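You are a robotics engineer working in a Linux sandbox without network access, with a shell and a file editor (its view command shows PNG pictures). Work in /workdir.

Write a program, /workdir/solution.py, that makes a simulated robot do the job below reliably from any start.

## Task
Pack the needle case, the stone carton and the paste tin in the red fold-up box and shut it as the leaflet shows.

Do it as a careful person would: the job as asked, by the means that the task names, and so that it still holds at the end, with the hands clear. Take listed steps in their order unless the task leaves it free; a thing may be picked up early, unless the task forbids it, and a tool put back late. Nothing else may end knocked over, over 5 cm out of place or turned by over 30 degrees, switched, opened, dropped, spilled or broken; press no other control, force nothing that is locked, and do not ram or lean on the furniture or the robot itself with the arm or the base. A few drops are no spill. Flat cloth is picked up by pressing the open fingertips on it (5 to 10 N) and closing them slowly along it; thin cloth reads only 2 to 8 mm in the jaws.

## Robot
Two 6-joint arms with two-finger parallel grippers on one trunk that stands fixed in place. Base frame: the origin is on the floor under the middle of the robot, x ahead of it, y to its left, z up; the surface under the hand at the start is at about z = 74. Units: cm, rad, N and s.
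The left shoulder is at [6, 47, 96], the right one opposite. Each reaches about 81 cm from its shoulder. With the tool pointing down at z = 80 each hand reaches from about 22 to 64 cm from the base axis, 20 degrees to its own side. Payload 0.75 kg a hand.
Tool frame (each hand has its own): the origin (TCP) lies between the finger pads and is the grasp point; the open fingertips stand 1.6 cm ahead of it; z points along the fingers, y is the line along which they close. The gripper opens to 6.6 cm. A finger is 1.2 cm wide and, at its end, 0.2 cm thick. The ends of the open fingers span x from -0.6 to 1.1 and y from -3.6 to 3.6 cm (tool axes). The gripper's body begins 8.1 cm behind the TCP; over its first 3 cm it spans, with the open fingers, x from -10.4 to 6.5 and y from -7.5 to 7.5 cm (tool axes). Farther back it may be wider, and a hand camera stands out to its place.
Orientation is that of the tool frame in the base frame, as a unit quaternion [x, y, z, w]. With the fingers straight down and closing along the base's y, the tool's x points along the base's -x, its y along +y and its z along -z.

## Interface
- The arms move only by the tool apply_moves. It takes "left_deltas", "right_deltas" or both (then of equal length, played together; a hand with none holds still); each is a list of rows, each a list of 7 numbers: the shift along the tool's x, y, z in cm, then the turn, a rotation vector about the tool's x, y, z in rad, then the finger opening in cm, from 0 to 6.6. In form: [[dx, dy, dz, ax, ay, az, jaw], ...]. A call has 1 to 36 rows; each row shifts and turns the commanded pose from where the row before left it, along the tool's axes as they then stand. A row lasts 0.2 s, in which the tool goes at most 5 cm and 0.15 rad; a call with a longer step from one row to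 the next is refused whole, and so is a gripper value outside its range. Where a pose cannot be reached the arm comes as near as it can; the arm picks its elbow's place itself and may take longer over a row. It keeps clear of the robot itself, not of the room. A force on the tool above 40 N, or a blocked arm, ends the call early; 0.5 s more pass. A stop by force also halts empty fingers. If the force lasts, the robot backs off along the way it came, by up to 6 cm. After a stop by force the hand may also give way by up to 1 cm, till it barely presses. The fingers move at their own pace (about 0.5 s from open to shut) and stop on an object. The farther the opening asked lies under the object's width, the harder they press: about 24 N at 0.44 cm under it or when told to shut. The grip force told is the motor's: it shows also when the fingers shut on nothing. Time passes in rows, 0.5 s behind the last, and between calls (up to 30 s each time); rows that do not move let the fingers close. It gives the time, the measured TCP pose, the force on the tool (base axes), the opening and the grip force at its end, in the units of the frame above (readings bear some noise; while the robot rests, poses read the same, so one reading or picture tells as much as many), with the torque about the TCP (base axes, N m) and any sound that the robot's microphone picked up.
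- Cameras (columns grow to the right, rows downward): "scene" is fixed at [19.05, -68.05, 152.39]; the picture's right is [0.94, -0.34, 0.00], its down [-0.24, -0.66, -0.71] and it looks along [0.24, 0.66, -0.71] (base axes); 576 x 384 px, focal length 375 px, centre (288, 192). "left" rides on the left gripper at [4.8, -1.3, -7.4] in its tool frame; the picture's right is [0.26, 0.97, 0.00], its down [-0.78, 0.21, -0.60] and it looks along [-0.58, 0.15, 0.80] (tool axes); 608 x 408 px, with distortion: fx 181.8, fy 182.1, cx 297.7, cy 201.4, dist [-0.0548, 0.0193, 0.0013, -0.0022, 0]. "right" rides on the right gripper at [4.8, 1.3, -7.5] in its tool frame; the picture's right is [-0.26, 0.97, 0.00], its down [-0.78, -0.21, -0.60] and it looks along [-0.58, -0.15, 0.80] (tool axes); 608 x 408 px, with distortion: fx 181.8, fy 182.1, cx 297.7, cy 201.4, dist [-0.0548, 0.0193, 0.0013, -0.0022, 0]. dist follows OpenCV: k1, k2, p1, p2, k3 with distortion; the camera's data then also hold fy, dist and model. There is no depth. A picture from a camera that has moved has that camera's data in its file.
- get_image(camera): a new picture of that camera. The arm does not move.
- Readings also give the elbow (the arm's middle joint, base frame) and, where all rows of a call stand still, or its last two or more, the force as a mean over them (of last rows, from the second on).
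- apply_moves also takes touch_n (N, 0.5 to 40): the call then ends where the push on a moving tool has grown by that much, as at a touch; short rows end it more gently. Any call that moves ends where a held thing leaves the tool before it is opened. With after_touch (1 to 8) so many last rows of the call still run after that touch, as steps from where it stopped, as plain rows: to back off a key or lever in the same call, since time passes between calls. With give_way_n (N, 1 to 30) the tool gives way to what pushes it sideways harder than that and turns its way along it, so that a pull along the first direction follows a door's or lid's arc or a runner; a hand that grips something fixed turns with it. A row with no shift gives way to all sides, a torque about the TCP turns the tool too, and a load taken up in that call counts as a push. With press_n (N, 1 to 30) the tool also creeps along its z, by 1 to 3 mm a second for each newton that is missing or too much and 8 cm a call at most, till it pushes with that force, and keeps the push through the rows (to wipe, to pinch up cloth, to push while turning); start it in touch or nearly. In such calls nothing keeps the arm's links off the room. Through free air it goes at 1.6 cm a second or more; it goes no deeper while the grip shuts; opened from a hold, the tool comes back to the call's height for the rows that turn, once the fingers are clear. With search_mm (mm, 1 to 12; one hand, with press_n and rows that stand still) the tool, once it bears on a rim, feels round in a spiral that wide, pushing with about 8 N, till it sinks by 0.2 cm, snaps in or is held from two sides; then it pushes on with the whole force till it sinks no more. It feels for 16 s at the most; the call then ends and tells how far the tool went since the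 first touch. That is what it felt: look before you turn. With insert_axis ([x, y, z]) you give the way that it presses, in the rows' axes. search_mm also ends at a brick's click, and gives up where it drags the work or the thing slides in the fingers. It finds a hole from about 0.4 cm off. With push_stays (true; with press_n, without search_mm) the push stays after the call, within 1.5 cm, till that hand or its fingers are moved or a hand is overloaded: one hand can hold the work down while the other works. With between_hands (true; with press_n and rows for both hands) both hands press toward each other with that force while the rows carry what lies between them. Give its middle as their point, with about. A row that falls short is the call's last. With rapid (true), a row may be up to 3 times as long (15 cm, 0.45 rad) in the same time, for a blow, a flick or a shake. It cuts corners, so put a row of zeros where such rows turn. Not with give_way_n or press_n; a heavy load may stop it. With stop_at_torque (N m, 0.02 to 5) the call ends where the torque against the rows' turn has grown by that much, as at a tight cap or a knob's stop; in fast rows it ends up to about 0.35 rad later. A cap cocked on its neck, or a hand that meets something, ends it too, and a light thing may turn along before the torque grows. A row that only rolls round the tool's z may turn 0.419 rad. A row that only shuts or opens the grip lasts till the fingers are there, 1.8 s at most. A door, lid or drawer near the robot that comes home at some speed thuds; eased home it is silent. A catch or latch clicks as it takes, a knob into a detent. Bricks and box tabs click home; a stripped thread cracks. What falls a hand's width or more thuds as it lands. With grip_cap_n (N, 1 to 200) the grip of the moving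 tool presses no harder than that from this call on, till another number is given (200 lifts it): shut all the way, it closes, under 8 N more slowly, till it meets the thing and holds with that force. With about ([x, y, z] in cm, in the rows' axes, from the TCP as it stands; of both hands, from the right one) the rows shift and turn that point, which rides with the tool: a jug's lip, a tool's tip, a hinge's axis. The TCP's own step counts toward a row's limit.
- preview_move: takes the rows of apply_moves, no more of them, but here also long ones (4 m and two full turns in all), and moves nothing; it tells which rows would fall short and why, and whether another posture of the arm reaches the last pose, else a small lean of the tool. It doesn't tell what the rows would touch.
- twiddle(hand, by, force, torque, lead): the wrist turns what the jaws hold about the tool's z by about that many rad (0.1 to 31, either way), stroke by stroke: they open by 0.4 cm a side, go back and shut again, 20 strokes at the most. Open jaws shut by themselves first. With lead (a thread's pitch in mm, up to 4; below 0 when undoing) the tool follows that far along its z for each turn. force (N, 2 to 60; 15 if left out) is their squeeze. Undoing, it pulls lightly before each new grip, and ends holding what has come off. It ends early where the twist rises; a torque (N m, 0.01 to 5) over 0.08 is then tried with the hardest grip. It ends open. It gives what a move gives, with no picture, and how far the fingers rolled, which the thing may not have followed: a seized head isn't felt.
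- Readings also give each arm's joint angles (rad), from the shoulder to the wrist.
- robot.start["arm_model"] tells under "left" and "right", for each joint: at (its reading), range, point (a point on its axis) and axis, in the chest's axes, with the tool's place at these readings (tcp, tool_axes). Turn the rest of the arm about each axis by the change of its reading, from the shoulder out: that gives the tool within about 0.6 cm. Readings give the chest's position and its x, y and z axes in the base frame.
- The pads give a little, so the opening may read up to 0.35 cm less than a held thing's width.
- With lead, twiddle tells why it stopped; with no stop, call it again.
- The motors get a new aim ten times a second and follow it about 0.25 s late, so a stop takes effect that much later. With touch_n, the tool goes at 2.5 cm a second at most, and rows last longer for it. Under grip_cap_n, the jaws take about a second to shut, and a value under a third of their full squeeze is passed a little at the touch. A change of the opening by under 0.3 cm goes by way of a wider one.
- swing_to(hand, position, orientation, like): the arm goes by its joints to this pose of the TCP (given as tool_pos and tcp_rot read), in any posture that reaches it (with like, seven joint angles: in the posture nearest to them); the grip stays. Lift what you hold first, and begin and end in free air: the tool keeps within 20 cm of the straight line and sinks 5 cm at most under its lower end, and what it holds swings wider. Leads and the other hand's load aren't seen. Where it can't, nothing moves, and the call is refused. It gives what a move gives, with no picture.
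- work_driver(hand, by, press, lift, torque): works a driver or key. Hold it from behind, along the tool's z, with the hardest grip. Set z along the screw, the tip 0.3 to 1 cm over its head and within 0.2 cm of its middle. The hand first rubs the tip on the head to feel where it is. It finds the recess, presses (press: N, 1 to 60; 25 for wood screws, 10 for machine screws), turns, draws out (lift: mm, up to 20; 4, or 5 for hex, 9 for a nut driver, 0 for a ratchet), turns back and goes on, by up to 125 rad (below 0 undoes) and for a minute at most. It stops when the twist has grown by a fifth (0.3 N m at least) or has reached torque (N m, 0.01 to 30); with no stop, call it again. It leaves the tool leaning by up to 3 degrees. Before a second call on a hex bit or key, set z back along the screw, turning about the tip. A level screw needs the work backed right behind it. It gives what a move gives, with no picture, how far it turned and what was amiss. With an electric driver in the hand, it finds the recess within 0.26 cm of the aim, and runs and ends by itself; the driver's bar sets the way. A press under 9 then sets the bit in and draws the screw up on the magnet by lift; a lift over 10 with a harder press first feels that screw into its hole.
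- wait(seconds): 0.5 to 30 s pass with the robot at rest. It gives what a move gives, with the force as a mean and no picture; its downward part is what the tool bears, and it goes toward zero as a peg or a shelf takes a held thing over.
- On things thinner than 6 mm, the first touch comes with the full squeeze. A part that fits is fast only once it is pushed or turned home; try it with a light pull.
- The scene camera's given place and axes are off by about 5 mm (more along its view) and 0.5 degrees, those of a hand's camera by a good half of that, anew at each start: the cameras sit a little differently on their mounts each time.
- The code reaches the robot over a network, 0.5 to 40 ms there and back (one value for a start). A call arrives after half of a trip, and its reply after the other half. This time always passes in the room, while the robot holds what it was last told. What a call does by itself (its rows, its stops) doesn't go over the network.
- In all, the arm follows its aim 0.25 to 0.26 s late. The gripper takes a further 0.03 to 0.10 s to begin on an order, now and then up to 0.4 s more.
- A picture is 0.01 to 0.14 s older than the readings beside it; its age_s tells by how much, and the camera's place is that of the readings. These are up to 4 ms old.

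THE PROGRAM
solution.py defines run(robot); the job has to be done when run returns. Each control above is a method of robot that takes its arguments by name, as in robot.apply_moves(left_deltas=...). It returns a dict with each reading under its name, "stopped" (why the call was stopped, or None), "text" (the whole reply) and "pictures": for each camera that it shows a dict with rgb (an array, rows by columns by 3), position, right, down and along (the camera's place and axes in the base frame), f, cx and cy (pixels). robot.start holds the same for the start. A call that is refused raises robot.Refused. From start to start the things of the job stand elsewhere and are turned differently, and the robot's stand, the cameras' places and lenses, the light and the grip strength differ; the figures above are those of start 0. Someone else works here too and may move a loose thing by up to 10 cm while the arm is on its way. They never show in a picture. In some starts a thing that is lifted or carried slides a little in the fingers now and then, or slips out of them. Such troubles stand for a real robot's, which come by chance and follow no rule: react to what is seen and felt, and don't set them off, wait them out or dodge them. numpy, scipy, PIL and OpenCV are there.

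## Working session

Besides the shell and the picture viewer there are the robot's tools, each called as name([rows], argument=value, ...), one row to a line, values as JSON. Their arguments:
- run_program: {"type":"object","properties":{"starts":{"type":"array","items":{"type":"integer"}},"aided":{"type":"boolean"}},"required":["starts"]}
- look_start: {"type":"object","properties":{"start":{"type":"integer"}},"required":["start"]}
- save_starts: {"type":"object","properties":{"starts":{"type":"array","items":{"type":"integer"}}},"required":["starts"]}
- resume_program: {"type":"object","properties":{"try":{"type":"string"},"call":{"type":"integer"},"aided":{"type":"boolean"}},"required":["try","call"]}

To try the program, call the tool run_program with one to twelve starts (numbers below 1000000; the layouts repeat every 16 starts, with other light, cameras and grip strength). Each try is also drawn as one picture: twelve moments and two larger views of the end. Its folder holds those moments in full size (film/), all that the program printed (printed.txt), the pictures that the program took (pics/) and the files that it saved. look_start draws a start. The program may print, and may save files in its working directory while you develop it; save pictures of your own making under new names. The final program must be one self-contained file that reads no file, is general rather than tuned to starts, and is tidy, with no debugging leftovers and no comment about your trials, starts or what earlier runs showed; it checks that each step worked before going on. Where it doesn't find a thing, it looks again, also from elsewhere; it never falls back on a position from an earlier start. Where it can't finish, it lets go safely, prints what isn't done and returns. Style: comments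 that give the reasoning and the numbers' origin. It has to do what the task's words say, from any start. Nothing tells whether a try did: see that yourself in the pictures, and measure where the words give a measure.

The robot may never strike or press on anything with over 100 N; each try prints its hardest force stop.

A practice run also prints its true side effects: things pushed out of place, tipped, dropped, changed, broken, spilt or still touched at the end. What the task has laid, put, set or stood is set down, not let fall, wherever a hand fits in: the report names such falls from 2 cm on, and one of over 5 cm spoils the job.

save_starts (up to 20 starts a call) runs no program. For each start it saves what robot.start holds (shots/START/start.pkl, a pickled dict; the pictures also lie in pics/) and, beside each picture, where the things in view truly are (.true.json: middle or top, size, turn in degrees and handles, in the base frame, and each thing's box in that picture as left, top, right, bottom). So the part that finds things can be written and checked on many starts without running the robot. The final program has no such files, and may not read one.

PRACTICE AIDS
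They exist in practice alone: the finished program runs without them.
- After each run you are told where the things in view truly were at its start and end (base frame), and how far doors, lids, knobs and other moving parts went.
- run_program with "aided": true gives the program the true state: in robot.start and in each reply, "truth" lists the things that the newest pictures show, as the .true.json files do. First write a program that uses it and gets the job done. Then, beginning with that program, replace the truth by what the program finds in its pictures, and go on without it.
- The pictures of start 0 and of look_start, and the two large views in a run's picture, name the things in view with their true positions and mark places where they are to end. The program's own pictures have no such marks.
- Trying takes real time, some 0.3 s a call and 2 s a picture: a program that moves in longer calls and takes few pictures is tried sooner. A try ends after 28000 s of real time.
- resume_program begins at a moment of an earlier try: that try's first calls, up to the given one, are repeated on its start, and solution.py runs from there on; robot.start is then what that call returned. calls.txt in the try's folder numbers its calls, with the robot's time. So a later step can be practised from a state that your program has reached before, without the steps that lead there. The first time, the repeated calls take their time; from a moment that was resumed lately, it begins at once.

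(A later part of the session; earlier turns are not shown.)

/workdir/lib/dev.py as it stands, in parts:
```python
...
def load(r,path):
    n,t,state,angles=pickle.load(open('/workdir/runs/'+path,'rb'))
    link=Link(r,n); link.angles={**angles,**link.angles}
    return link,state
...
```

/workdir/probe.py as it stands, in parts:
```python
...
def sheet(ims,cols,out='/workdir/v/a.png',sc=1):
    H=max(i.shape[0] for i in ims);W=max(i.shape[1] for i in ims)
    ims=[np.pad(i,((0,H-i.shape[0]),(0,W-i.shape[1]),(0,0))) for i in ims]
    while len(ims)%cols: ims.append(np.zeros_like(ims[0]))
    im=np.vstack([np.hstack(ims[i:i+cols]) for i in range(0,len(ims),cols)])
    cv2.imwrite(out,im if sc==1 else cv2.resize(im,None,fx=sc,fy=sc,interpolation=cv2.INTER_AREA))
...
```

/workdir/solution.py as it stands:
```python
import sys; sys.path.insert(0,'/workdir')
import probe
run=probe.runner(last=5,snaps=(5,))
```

```bash
cd /workdir; cat probe.py; cat build.py; sed -n '285,345p' src/8_job.py
```

```text
"""Development probes: truth against estimates, snapshots, checkpoints."""
import pickle, time, traceback, numpy as np, cv2
np.set_printoptions(precision=2,suppress=True,linewidth=200)
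SHORT={'right side':'side+','left side':'side-','right back ear':'back ear+','left back ear':'back ear-','right front ear':'front ear+','left front ear':'front ear-','back wall':'back','front wall':'front','wall top':'top','inner wall':'inner','lid':'lid','lid flap':'flap','right lid wing':'wing+','left lid wing':'wing-'}
AB=lambda n:n.replace('front ear','fe').replace('back ear','be').replace('side','s').replace('wing','w')
LINK=None; JOB=None; SNAP=False; SNAPS=[]; FITS=[]
class Link:
    def __init__(s,r,n=0):
        s.r=r; s.start=r.start; s.Refused=r.Refused; s.n=n; s.angles={}; s.box=None; s.things={}; s.t=r.start.get('t',0); s.last=r.start; s.age={}; s.take(r.start); s.log=[]
    def take(s,rep):
        for t in rep.get('truth',[]) or []:
            n=t['name']
            if n=='red fold-up box': s.box=t
            elif n[16:] in SHORT: s.angles[SHORT[n[16:]]]=t['now']; s.age[SHORT[n[16:]]]=s.t
            else: s.things[n]=t
    def __getattr__(s,name):
        if name.startswith('__') or name=='r': raise AttributeError(name)
        f=getattr(s.r,name)
        def call(**kw):
            s.n+=1
            rep=f(**kw); s.t=rep.get('t',s.t)
            if name=='get_image': s.take(rep)
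            else:
                s.last=rep
                extra=[l[:130] for l in rep['text'].split('\n') if not l.startswith(('left_','right_','t:','chest','left joints','right joints','stops so far'))]
                if extra: print('   [%d t=%.0f]'%(s.n,s.t),extra)
                s.log.append((s.n,s.t,name,{a.name:(a.goal.copy(),a.actual.copy(),a.width,a.push.copy(),rep.get(a.name+'_wrist_force'),rep[a.name+'_joint angles'],a.heading.copy(),a.motor_joints(a.goal)) for a in JOB.robot.arms}))
            return rep
        return call
def say(*a): print(*a)
shown={}
def truth():
    out=' '.join('%s=%.0f'%(AB(k),v) for k,v in LINK.angles.items() if abs(v-shown.get(k,0))>=2 and LINK.age.get(k)==LINK.t)
    shown.update({k:v for k,v in LINK.angles.items() if abs(v-shown.get(k,0))>=2})
    return out
def fitted(box,pictures,frames,place,angles,pro,contra,args=None):
    if LINK is None: return
    import full
    s='  LOOK #%d t=%.0f votes %.0f/%.0f at %s'%(LINK.n,LINK.t,pro,contra,np.round(place,1))
    if LINK.box:
        s+=' err %.1f %.1f %.0f | '%(*(place[:2]-LINK.box['centre'][:2]),full.wrapped(place[2]-LINK.box['yaw']))
        est={**box.angles,**angles}; out=[]
        for k,v in LINK.angles.items():
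            if abs(v-est[k])>4 or abs(v-shown.get(k,0))>=3:
                out.append('%s %.0f(%.0f%s)'%(AB(k),est[k],v,'' if LINK.age.get(k)==LINK.t else '?')); shown[k]=v
        s+=' '.join(out)
    else: s+=' '+' '.join('%s %.0f'%(AB(k),v) for k,v in angles.items())
    print(s)
    ims=[overlay(p,f,'#%d'%LINK.n) for p,f in zip(pictures,frames)]
    cv2.imwrite('fit_%03d.jpg'%LINK.n,np.hstack([cv2.resize(i,(608,408)) for i in ims]))
    pickle.dump(dict(place=box.place,angles=dict(box.angles),cams=[p.place for p in pictures],data=[{**p.data,'rgb':cv2.imencode('.png',p.data['rgb'])[1]} for p in pictures],args=args,n=LINK.n,true=(LINK.box,dict(LINK.angles))),open('fit_%03d.pkl'%LINK.n,'wb'))
def overlay(p,frames,label):
    import full
    im=np.clip(p.rgb[:,:,::-1],0,255).astype(np.uint8).copy()
    idx,uv,n,alone,sh=full.visible_rim(p,frames)
    if len(idx):
        off,clear=full.find_edges(p,uv,n,alone,3)
        for q,a,o,c in zip(uv,alone,off,clear):
            col=((0,255,0) if a else (255,255,0)) if c>0 and abs(o)<1.2 else (255,0,255)
            cv2.circle(im,tuple(int(v) for v in np.round(q*8)),8,col,-1,cv2.LINE_AA,3)
    if p.size[0]>600: im=im[::-1,::-1].copy()
    cv2.putText(im,label,(5,20),0,.6,(0,255,0),2)
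    return im
def item(it,misfit):
    if LINK is None: return
    import full
    t=LINK.things.get(it.name); s='  ITEM #%d %s %s %.2f%s'%(LINK.n,it.name[:6],np.round(it.place,1),misfit,'' if it.size==it.flat_size else ' ON SIDE')
    if t: s+=' err %.1f %.1f %.0f z %.1f tilt %s'%(*(it.place[:2]-t['centre'][:2]),0 if it.round else full.wrapped(it.place[2]-t['yaw'],180),t['centre'][2]-74,t['tilt'])
    print(s)
def snap(label,arm,force=False):
    if not (SNAP or force): return ''
    c=arm.name if arm else 'scene'
    im=LINK.get_image(camera=c)['pictures'][c]['rgb'][:,:,::-1].copy()
    if arm: im=im[::-1,::-1].copy()
    cv2.putText(im,'#%d %s'%(LINK.n,label),(5,20),0,.6,(0,255,0),2); SNAPS.append(im); cv2.imwrite('snap_%03d.jpg'%LINK.n,im)
    print('     snap',label,'#%d'%LINK.n,truth())
def tip(s,label,snap=False):
    a=s.arm; F=LINK.last.get(a.name+'_mean force',LINK.last[a.name+'_wrist_force'])
    print('    .',label,s.tip(),'w',a.width,'F',np.round(s.C[:3,:3].T@F),'tilt',s.tilt)
    if snap: globals()['snap'](label,a if snap is True else snap)
VISUAL=False
def visual(s):
    if not VISUAL: return
    import full as F
    a,box=s.arm,JOB.box; p=JOB.robot.picture(a); g=F.inverse(box.frame)@p.place
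    x,cov,m=F.fit_edges([p],lambda x:[F.panel_frames(F.inverse(F.nudged(g,x)),box.angles)],np.zeros(6),[1,1,1,.4,.4,.4],(16,10,6,4,3,2))
    T=F.inverse(s.C)@F.nudged(p.place,x)@F.inverse(a.mount)
    print('    . visual',F.carry(T,F.TIP+F.vec(0,s.outer*a.width/2,0))-F.UP*F.TIP_HALF*abs(T[2,0]),round(m))
    cv2.imwrite('vis_%03d.jpg'%LINK.n,overlay(p,F.panel_frames(F.inverse(F.nudged(g,x)),box.angles),'v'))
def sheet(ims,cols,out='/workdir/v/a.png',sc=1):
    H=max(i.shape[0] for i in ims);W=max(i.shape[1] for i in ims)
    ims=[np.pad(i,((0,H-i.shape[0]),(0,W-i.shape[1]),(0,0))) for i in ims]
    while len(ims)%cols: ims.append(np.zeros_like(ims[0]))
    im=np.vstack([np.hstack(ims[i:i+cols]) for i in range(0,len(ims),cols)])
    cv2.imwrite(out,im if sc==1 else cv2.resize(im,None,fx=sc,fy=sc,interpolation=cv2.INTER_AREA))
def runner(ck=None,last=99,snaps=(),body=None,vis=False):
    """Run the stages from a checkpoint on, up to stage `last`; snapshots in the stages `snaps`."""
    def run(r):
        global LINK,JOB,SNAP,VISUAL
        VISUAL=vis
        import full,sys,os
        out=sys.stdout; sys.stdout=open('log.txt','w',buffering=1); t0=time.time()
        first=0; SNAPS.clear(); shown.clear()
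        if ck:
            n,first,JOB,angles=pickle.load(open('/workdir/runs/'+ck,'rb')); LINK=Link(r,n); LINK.angles=angles; JOB.robot.link=LINK; JOB.locked=getattr(JOB,'locked',())
        else: LINK=Link(r); JOB=full.Job(LINK)
        result='ok'
        try:
            if body: SNAP=True; body(JOB)
            else:
              for k,(text,stage) in enumerate(JOB.stages()):
                if not first<=k<=last: continue
                SNAP=k in snaps
                print('STAGE',k,text,'#%d t=%.0f real %.0f'%(LINK.n,LINK.t,time.time()-t0))
                stage(); save(k+1)
              if last>20: JOB.let_go()
        except Exception: result=traceback.format_exc()[-700:]; print(result)
        print('END #%d t=%.0f real %.0f'%(LINK.n,LINK.t,time.time()-t0))
        pickle.dump(LINK.log,open('log.pkl','wb')); sys.stdout=out; print(result)
    return run
def save(k,name=None):
    JOB.robot.link=None; pickle.dump((LINK.n,k,JOB,LINK.angles),open('ck_%s.pkl'%(name or k),'wb')); JOB.robot.link=LINK
    print('CHECKPOINT',name or k,'call',LINK.n)
"""python3 build.py -> full.py (with dev lines) and clean.py (without)."""
import glob
text = "\n\n".join(open(f).read() for f in sorted(glob.glob("/workdir/src/*.py")))
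open("/workdir/full.py", "w").write(text.replace("import re\n", "import re\nimport probe as dev\n", 1))
open("/workdir/clean.py", "w").write("".join(l for l in text.splitlines(True) if not l.rstrip().endswith("# dev")))
for n, l in enumerate(open("/workdir/clean.py"), 1):
    if len(l) > 121: print("long line", n, l[:60])
            self.hold_front()
            raise_back(self.robot, self.aft, self.box)
            self.look_at_lid(*shapes(BACK_ROW, *((a, 5, 0) for a in range(4, 45, 8))))

        self.until(lambda: self.box.angles["back"] > 20, lift)

    def wings(self):
        robot, box, aft, angles = self.robot, self.box, self.aft, self.box.angles

        def fold(s, name):
            self.hold_front()
            before = angles[name]
            twist_wing(robot, aft, box, s)
            self.look_at_lid({name: 85}, {name: 55}, {name: before})

        for s in (self.near, -self.near):
            self.until(lambda: angles["wing" + SIGN[s]] > 78, fold, s, "wing" + SIGN[s])

    def flap(self):
        robot, box, fore, angles = self.robot, self.box, self.fore, self.box.angles

        def fold():
            self.hold_front()
            fold_flap(robot, self.aft, box)
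            self.look_at_lid(*shapes(BACK_ROW, *((a, 3, b) for a in (20, 28, 36) for b in (65, 20))))

        self.until(lambda: angles["flap"] > 50, fold)
        robot.move(fore, (fore.goal, 0.0, NO_PUSH), (fore.goal, 3.2), fore.goal, fore.goal, raised(fore.goal, 8))

    def lid(self):
        robot, box, angles = self.robot, self.box, self.box.angles

        def shut():
            shut_lid(robot, self.fore, self.aft, box)
            robot.wait(5)       # a lid that does not hold has opened by then
            states = [(90, 90, 90), (85, 82, 70), (75, 65, 65), (55, 50, 65), (50, 25, 65)]
            self.inspect({self.fore: -8, self.aft: 8}, *shapes(BACK_ROW, *states), distance=34)

        self.until(lambda: angles["back"] > 82 and angles["back"] + angles["lid"] > 175, shut)


def run(robot):
    job = Job(robot)
    stages = job.stages()
    for number, (_, stage) in enumerate(stages):
        try:
            stage()
        except (Stuck, robot.Refused) as trouble:
            print(f"Stopped: {trouble}. Not done: " + "; ".join(text for text, _ in stages[number:]) + ".")
            break
    else:
        print("The three things are packed and the box is shut.")
    try:
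        job.let_go()
    except (Stuck, robot.Refused) as trouble:
        print("The hands could not be parked:", trouble)
```

```bash
cd /workdir; python3 - <<'E'
import pickle,numpy as np
np.set_printoptions(precision=1,suppress=True,linewidth=200)
L=pickle.load(open('runs/086_start10/log.pkl','rb'))
for n,t,name,d in L:
    if 57<=n<=75:
        print(n,t,name)
        for a,(g,ac,w,push,F,J,h,q) in d.items():
            print('    ',a,'goal',g[:3,3],'act',ac[:3,3],'push',push,'F',F,'z-axis',np.round(ac[:3,2],2))
E
```

```text
57 95.6 apply_moves
     left goal [37.2  5.2 85. ] act [30.5 39.3 85.3] push [0. 0. 0.] F [-6.3, 7.6, -0.7] z-axis [-0.  0. -1.]
     right goal [ 31.8 -17.2  85. ] act [ 33.8 -37.9 100.2] push [0. 0. 0.] F [0.8, 0.8, 3.1] z-axis [ 0.  0. -1.]
58 98.5 apply_moves
     left goal [37.2  5.2 76.2] act [37.1  5.2 84.8] push [  0.   0. -14.] F [1.9, -4.6, 20.6] z-axis [-0.  -0.2 -1. ]
     right goal [ 31.8 -17.2  76.2] act [ 31.7 -17.3  85. ] push [  0.   0. -14.] F [1.9, 0.7, 16.1] z-axis [-0.   0.2 -1. ]
59 101.3 apply_moves
     left goal [40.5  7.9 76.2] act [37.   5.2 76.1] push [  3.8   3.2 -14. ] F [1.3, -0.5, 2.7] z-axis [-0.  -0.2 -1. ]
     right goal [ 43.8 -14.9  76.2] act [ 31.5 -17.4  76. ] push [  4.9   0.9 -14. ] F [3.8, 3.9, 5.8] z-axis [-0.   0.2 -1. ]
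60 102.4 apply_moves
     left goal [39.4  7.5 76. ] act [38.4  6.5 76. ] push [0. 0. 0.] F [3.9, -3.9, -3.4] z-axis [-0.  -0.2 -1. ]
     right goal [ 37.1 -15.7  76.1] act [ 36.1 -16.7  76.1] push [0. 0. 0.] F [-6.7, -7.5, 9.0] z-axis [-0.   0.2 -1. ]
61 103.5 apply_moves
     left goal [40.4  7.9 76. ] act [39.3  7.6 76. ] push [0. 0. 0.] F [-8.6, 7.8, 8.5] z-axis [-0.  -0.2 -1. ]
     right goal [ 38.1 -14.7  76.1] act [ 36.8 -15.9  76.1] push [0. 0. 0.] F [-7.6, -8.6, 8.8] z-axis [-0.   0.2 -1. ]
62 104.4 apply_moves
     left goal [40.8  7.6 76. ] act [40.3  7.8 76. ] push [0. 0. 0.] F [-9.6, 9.4, 9.5] z-axis [-0.  -0.2 -1. ]
     right goal [ 39.1 -14.2  76.1] act [ 37.9 -14.9  76.1] push [0. 0. 0.] F [-8.7, -8.8, 6.3] z-axis [-0.   0.2 -1. ]
63 106.7 apply_moves
     left goal [40.8  7.6 86. ] act [40.8  7.7 76. ] push [0. 0. 0.] F [-0.7, 0.5, -5.4] z-axis [-0.  -0.2 -1. ]
     right goal [ 39.1 -14.2  86.1] act [ 38.8 -14.3  76. ] push [0. 0. 0.] F [-0.9, -0.4, -4.6] z-axis [-0.   0.2 -1. ]
67 108.7 apply_moves
     left goal [40.6  7.8 85. ] act [41.   7.8 85.8] push [0. 0. 0.] F [5.3, -5.7, -0.8] z-axis [-0.  -0.2 -1. ]
     right goal [ 33.6 -14.   85. ] act [ 39.  -14.4  85.8] push [0. 0. 0.] F [6.0, 6.5, -2.2] z-axis [-0.   0.2 -1. ]
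68 109.4 swing_to
     left goal [40.6  7.8 85. ] act [40.7  7.9 84.9] push [0. 0. 0.] F [1.6, -1.2, 3.2] z-axis [-0.  -0.2 -1. ]
     right goal [ 33.6 -14.   85. ] act [ 33.7 -13.9  84.8] push [0. 0. 0.] F [6.9, 6.8, -2.7] z-axis [-0.   0.2 -1. ]
69 110.2 swing_to
     left goal [40.6  7.8 85. ] act [40.6  8.  84.8] push [0. 0. 0.] F [1.1, -0.2, 2.8] z-axis [-0.  -0.2 -1. ]
     right goal [ 33.6 -14.   85. ] act [ 33.5 -13.9  84.8] push [0. 0. 0.] F [2.6, 3.1, 2.0] z-axis [-0.   0.2 -1. ]
70 113.1 apply_moves
     left goal [40.6  7.8 76.2] act [40.5  8.  84.7] push [  0.   0. -14.] F [0.8, -0.6, 19.9] z-axis [-0.  -0.2 -1. ]
     right goal [ 33.6 -14.   76.2] act [ 33.5 -14.   84.6] push [  0.   0. -14.] F [3.5, 4.4, 15.3] z-axis [-0.   0.2 -1. ]
71 116.0 apply_moves
     left goal [40.5  7.9 76.2] act [40.3  8.  76. ] push [ -0.8   0.8 -14. ] F [5.2, -3.5, 2.0] z-axis [-0.  -0.2 -1. ]
     right goal [ 40.5 -14.9  76.2] act [ 33.5 -14.1  76. ] push [  5.   -0.7 -14. ] F [-14.0, -6.0, 18.8] z-axis [-0.   0.2 -1. ]
72 116.9 apply_moves
     left goal [40.1  7.6 76.2] act [40.5  8.5 76. ] push [ -0.8   0.8 -14. ] F [7.6, -1.7, 5.7] z-axis [-0.  -0.2 -1. ]
     right goal [ 41.2 -15.1  76.2] act [ 40.  -14.9  76. ] push [  5.   -0.7 -14. ] F [-13.1, -4.1, 18.3] z-axis [-0.   0.2 -1. ]
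73 119.9 apply_moves
     left goal [40.1  7.6 86.2] act [40.3  8.4 76. ] push [0. 0. 0.] F [-0.2, 0.6, -3.3] z-axis [ 0.  -0.2 -1. ]
     right goal [ 41.2 -15.1  86.2] act [ 40.7 -15.1  76. ] push [0. 0. 0.] F [-1.5, -1.4, -4.9] z-axis [-0.   0.2 -1. ]
```

```bash
cd /workdir; for r in runs/*_start10 runs/*_start26 runs/*_start42; do [ -f $r/log.txt ] && echo $r && grep -A4 "^STAGE 2" $r/log.txt | cut -c1-130; done; sed -n 1,40p src/1_geometry.py; sed -n 1,70p src/3_box.py; sed -n 1,30p src/4_arms.py
```

```text
runs/079_start10
STAGE 2 fold up the sides #56 t=95 real 72
  LOOK #63 t=110 votes 275/12 at [ 41.    7.1 172.2] err 0.3 -0.5 -1 | 
  LOOK #70 t=121 votes 267/12 at [ 41.2   6.8 178.7] err 0.4 -0.6 -1 | 
    . above [23.97  0.44  0.92] w 6.6 F [-3.  0.  2.] tilt 32
    . low [23.95  0.35 -0.04] w 6.48 F [-5.  4. 16.] tilt 32
runs/084_start10
STAGE 2 fold up the sides #56 t=95 real 79
  LOOK #63 t=110 votes 279/11 at [ 41.1   7.  171.9] err 0.3 -0.5 -1 | 
  LOOK #70 t=121 votes 267/12 at [ 41.   7. 179.] err 0.4 -0.5 -1 | 
    . above [23.95  0.54  0.75] w 6.6 F [-1.  1.  2.] tilt 32
    . low [24.21  0.43 -0.09] w 6.52 F [ 1. -0. 15.] tilt 32
runs/086_start10
STAGE 2 fold up the sides #56 t=92 real 104
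   [59 t=101] ['stopped in row 12 (right hand): the force on the tool passed its limit at 40 N (the readings are from after the st
  LOOK #65 t=107 votes 27/244 at [ 40.    7.1 178.6] err -0.0 -0.2 16 | 
  LOOK #66 t=107 votes 419/14 at [ 40.3   6.9 162.4] err 0.3 -0.4 -1 | 
  LOOK #75 t=120 votes 263/15 at [ 41.8   6.9 175. ] err 0.3 -0.5 -1 | 
"""Fold a mailer box from its flat blank, pack three things in it and shut it.

The arms' readings are off by several degrees and card has to be met within a millimetre or two, so the program
first calibrates both arms on the blank. From then on it keeps a model of the box (its place and the angle of
every crease), fits it to new pictures after each step and repeats a step that the pictures do not bear out.
A crease springs back to about 0.6 of the widest angle that it has been at, so each is folded well past square.

Units: cm, N and s; angles are in degrees, those of the joints in rad. A pose is a 4 x 4 matrix.
"""
import re
from contextlib import suppress

import cv2
import numpy as np
from scipy.optimize import least_squares
from scipy.spatial.transform import Rotation

TABLE_Z = 74.0
AHEAD, LEFT, UP = np.eye(3)
NO_PUSH = np.zeros(3)


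class Stuck(Exception):
    """Something cannot be done; the text says what."""


# ---------------------------------------------------------------------------------------------------- geometry

def vec(*numbers):
    return np.array(numbers, float)


def unit(v):
    return np.asarray(v, float) / np.linalg.norm(v)


def sin(degrees):
    return np.sin(np.radians(degrees))


# ---------------------------------------------------------------------------------------------------- the box

# The blank in its own frame: x across, y from the front wall to the lid, z up from the table. The measures are
# those of this make of box, taken from close pictures of the flat blank.
CARD = 0.3
SIDE_X, WALL_Y, EAR_Y, WALL = 9.14, 8.66, 8.31, 4.8
TOP_Y, INNER_Y, LID_Y, FLAP_Y, WING_X = -13.45, -14.15, 13.47, 29.75, 8.68
SIDE = 4.83
HEIGHT = WALL + CARD
SIGN = {1: "+", -1: "-"}
FRONT_ROW, BACK_ROW = ("front", "top", "inner"), ("back", "lid", "flap")
ROW_ENDS = {FRONT_ROW: vec(0, -18.8, 0), BACK_ROW: vec(0, 33.6, 0)}


def blank_panels():
    """For each panel: the panel it hangs on, a point on its crease, the crease's axis and its flat outline."""
    def both_halves(*half):
        return [*half] + [(-x, y) for x, y in reversed(half)]

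    panels = {
        "base": (None, (0, 0), (1, 0), both_halves((SIDE_X, -WALL_Y), (SIDE_X, WALL_Y))),
        "front": ("base", (0, -WALL_Y), (-1, 0), both_halves((9.15, TOP_Y), (9.15, -WALL_Y))),
        "top": ("front", (0, TOP_Y), (-1, 0), both_halves((9.0, INNER_Y), (9.0, TOP_Y))),
        "inner": ("top", (0, INNER_Y), (-1, 0),
                  both_halves((3.3, -18.8), (3.5, -19.1), (6.7, -19.1), (6.9, -18.8), (8.6, -18.8), (8.8, INNER_Y))),
        "back": ("base", (0, WALL_Y), (1, 0), both_halves((9.1, WALL_Y), (9.1, LID_Y))),
        "lid": ("back", (0, LID_Y), (1, 0), both_halves((WING_X, LID_Y), (WING_X, FLAP_Y))),
        "flap": ("lid", (0, FLAP_Y), (1, 0), both_halves((8.2, FLAP_Y), (7.05, 33.6))),
    }
    for s, sign in SIGN.items():
        def half(*points):
            return [(s * x, y) for x, y in points][::s]

        side = "side" + sign
        panels[side] = ("base", (s * SIDE_X, 0), (0, -s),
                        half((SIDE_X, -EAR_Y), (13.97, -EAR_Y), (13.97, EAR_Y), (SIDE_X, EAR_Y)))
        panels["front ear" + sign] = (side, (0, -EAR_Y), (-1, 0), half(
            (9.45, -14.2), (12.8, -14.2), (13.8, -12.3), (13.8, -EAR_Y), (9.45, -EAR_Y)))
        panels["back ear" + sign] = (side, (0, EAR_Y), (1, 0), half(
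            (9.45, EAR_Y), (13.8, EAR_Y), (13.8, 11.9), (12.7, 13.8), (9.45, 13.8)))
        panels["wing" + sign] = ("lid", (s * WING_X, 0), (0, -s), half(
            (WING_X, 14.0), (9.9, 14.6), (11.2, 16.0), (12.75, 18.5), (12.75, 27.5), (WING_X, 28.9)))
    return {name: (parent, vec(*point, CARD / 2), vec(*axis, 0), np.array(outline, float))
            for name, (parent, point, axis, outline) in panels.items()}


PANELS = blank_panels()
CREASES = list(PANELS)[1:]
OUTLINES = [outline for *_, outline in PANELS.values()]
SLOTS = [np.array([(a, -7.76), (b, -7.76), (b, -8.12), (a, -8.12)]) for a, b in ((3.3, 6.9), (-6.9, -3.3))]
GRID, CORNER = 0.02, vec(-15, -20)


def blank_raster():
    """The blank as a fine raster of panel numbers, for quick ray tests."""
    labels = np.full((int(55 / GRID), int(30 / GRID)), 255, np.uint8)
    for number, outline in [*enumerate(OUTLINES)] + [(255, slot) for slot in SLOTS]:
        cv2.fillPoly(labels, [np.round((outline - CORNER) / GRID).astype(np.int32)], number)
    return labels


def blank_rim(step=0.5):
    """Points along the outlines of both faces: panel number, place, direction and outward normal."""
    rows = []
    for number, outline in [*enumerate(OUTLINES)] + [(0, slot) for slot in SLOTS]:
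        for a, b in zip(outline, np.roll(outline, -1, 0)):
            n, t = int(np.ceil(np.linalg.norm(b - a) / step)), unit(b - a)
            rows += [[number, *(a + (k + 0.5) / n * (b - a)), z, *t, 0, t[1], -t[0], 0]
                     for k in range(n) for z in (0, CARD)]
    rows = np.array(rows)
# ---------------------------------------------------------------------------------------------------- the arms

OPEN = 6.6
TIP = vec(0.38, 0.0, 1.6)       # middle of the fingertips' end, in the tool frame
TIP_HALF = 0.52                 # half the width of that end
# The gripper as balls (x, y, z, radius) in the tool frame: its bar, the bracket behind, the camera and the wrist.
BODY = np.array([(0, y, -9.8, 2.4) for y in (-5.2, -2.6, 0, 2.6, 5.2)]
                + [(-7.8, 0, -11.0, 3.4), (4.8, 0, -8.3, 2.4), (0, 0, -14, 3.5), (0, 0, -20, 4)])
PLATFORM_X, PLATFORM_Z = 17.8, 83.5     # front edge of the plate that the arms stand on
LEAFLET_LEAN = 28


def with_tip(R, point, finger=0, jaw=0.0):
    """Tool pose with the end of one finger's pad (+1 or -1; 0 for the middle between them) at `point`."""
    return pose(R, point - R @ (TIP + vec(0, finger * jaw / 2, 0)))


class Kinematics:
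    """Closed-form model of an arm; lengths and ranges are those of robot.start["arm_model"]."""
    UPPER, CRANK, FORE, HAND = 30.59, 0.1959, 30.0, 19.98
    LOW = vec(-3.054, -1.815, 0.035, -3.054, -1.832, -3.054)
    HIGH = vec(3.054, 1.2217, 3.106, 3.054, 2.199, 3.054)

    def __init__(self, side):
        self.sense = -side      # the left arm's roll joints count the other way round
        self.shoulder = vec(6.0, 47.0 * side, 96.0)

    def links(self, q):
        """The tool's pose, each joint's axis and a point on it."""
        s = self.sense
```

```bash
cd /workdir; python3 - <<'E'
import cv2,probe,json
R='runs/086_start10/'
import os
print(sorted(os.listdir(R+'pics'))[50:80])
ims=[cv2.imread(R+'pics/000_scene.png'),cv2.imread(R+'fit_066.jpg')]
a=cv2.resize(ims[0],None,fx=2,fy=2,interpolation=cv2.INTER_CUBIC)
probe.sheet([a,ims[1]],1,sc=0.8)
E
grep -h "^STAGE 2" -A1 runs/079_*/log.txt runs/080_*/log.txt runs/081_*/log.txt runs/086_*/log.txt | grep LOOK | cut -c1-100; grep -h "calibration" runs/079_*/log.txt runs/080_*/log.txt runs/081_*/log.txt runs/086_*/log.txt| cut -c1-50
```

```text
['055_right.json', '055_right.png', '057_left.json', '057_left.png', '059_left.json', '059_left.png', '063_left.json', '063_left.png', '068_left.json', '068_left.png', '078_left.json', '078_left.png', '079_right.json', '079_right.png', '080_scene.json', '080_scene.png', '090_left.json', '090_left.png', '091_right.json', '091_right.png', '099_left.json', '099_left.png', '100_right.json', '100_right.png', '116_left.json', '116_left.png', '117_right.json', '117_right.png', '125_left.json', '125_left.png']
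  LOOK #73 t=125 votes 264/9 at [ 40.7   7.1 177.6] err 0.8 -0.4 -0 | 
  LOOK #63 t=110 votes 275/12 at [ 41.    7.1 172.2] err 0.3 -0.5 -1 | 
  LOOK #75 t=128 votes 242/16 at [ 40.7   6.7 183.2] err 0.2 -0.5 -1 | 
  LOOK #72 t=116 votes 239/22 at [ 40.4   7.  182.8] err 0.4 -0.6 -0 | 
  LOOK #56 t=96 votes 251/6 at [ 38.9  -6.6 351.8] err 0.4 -0.3 -0 | 
  LOOK #63 t=111 votes 237/6 at [ 37.3   6.8 180. ] err 0.1 -0.1 0 | 
  LOOK #63 t=108 votes 269/9 at [ 38.7   7.2 178. ] err -0.6 0.1 -0 | 
  LOOK #91 t=147 votes 224/8 at [ 39.1   6.8 175.8] err -0.0 -0.0 -0 | 
  LOOK #88 t=134 votes 244/10 at [ 41.    6.5 183.1] err -0.1 0.7 0 | 
  LOOK #64 t=114 votes 264/5 at [ 40.9   7.2 171.7] err 0.3 0.3 1 | 
  LOOK #83 t=127 votes 269/13 at [ 42.1   7.3 169.4] err -0.3 -0.2 -1 | 
  LOOK #51 t=96 votes 262/7 at [ 40.8   7.3 180.3] err 0.1 0.4 0 | 
  LOOK #79 t=127 votes 272/9 at [ 41.1   6.8 174.9] err -0.1 0.1 -0 | 
  LOOK #74 t=120 votes 233/16 at [ 40.8   7.2 179.9] err -0.7 0.2 -0 | 
  LOOK #52 t=94 votes 253/7 at [ 38.9  -6.8 353.6] err 0.6 -0.3 -0 | 
  LOOK #74 t=125 votes 243/15 at [ 40.6   7.1 177.5] err 1.2 -0.3 -1 | 
  LOOK #82 t=128 votes 267/11 at [ 41.1   6.4 183.6] err 0.1 0.7 1 | 
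   calibration [ 28.84   4.06 173.26] [[-0.36  0.1
   calibration [ 36.86   4.36 158.14] [[ 1.81  0.1
   calibration [ 45.4    2.89 188.7 ] [[ 2.73  0.4
   calibration [ 38.69  11.92 189.42] [[ 1.04  0.0
   calibration [ 34.6   -4.69 340.26] [[-0.28 -0.3
   calibration [ 37.48   2.81 182.32] [[ 0.24  0.1
   calibration [ 39.15  13.18 170.87] [[-0.96 -0.2
   calibration [ 39.61  -0.02 165.58] [[ 0.16 -0.0
   calibration [ 47.55  -2.4  188.24] [[ 0.99  0.2
   calibration [ 37.41  11.88 142.21] [[ 0.33 -0.3
   calibration [ 42.31   5.11 145.69] [[ 0.05 -0.2
   calibration [ 44.07  10.12 180.74] [[-0.19 -0.1
   calibration [ 36.87   4.33 158.12] [[ 1.81  0.2
   calibration [ 39.66  -0.   165.62] [[ 0.13 -0.1
   calibration [ 44.79  10.72 179.91] [[-0.55  0.0
   calibration [ 34.69  -4.7  340.24] [[-0.37 -0.1
   calibration [ 29.25   4.06 173.1 ] [[-0.75  0.3
   calibration [ 47.7   -2.43 188.22] [[ 0.92  0.3
```

View /workdir/v/a.png

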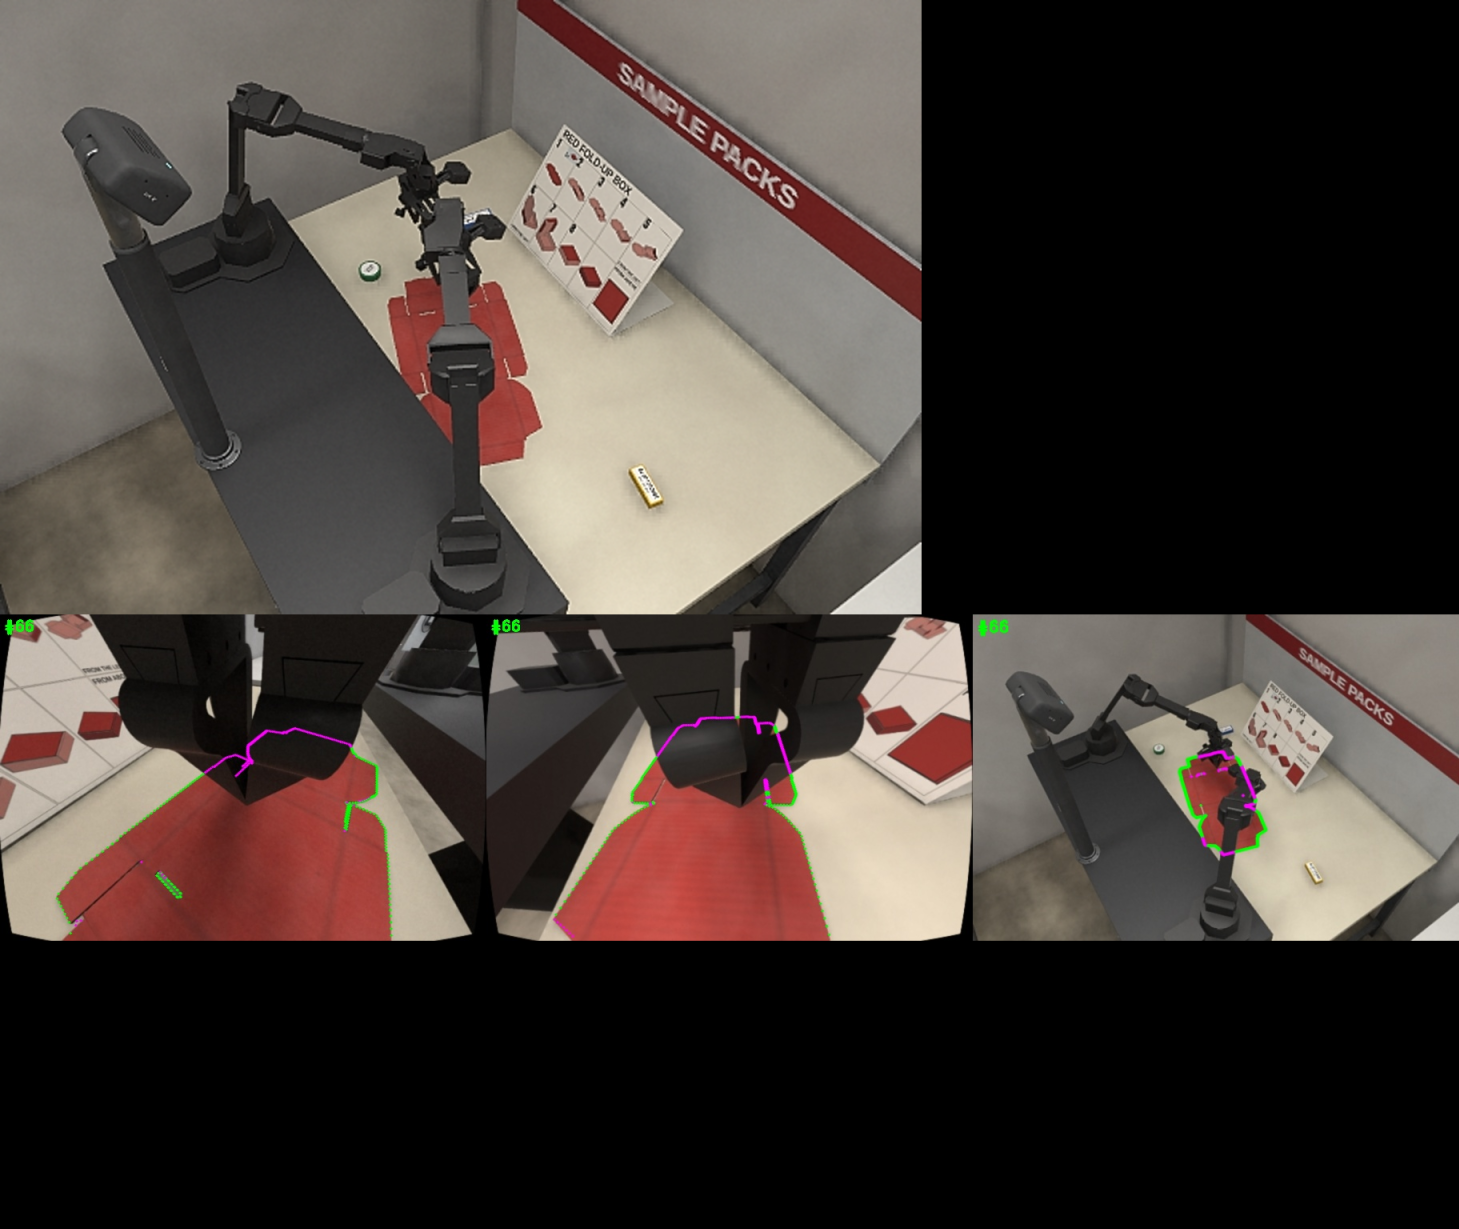

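```bash
cd /workdir; python3 build.py && cp clean.py solution.py && cp -r src old/src_087 && python3 -c "import solution" && grep -c "dev\." solution.py
```

```text
0
```

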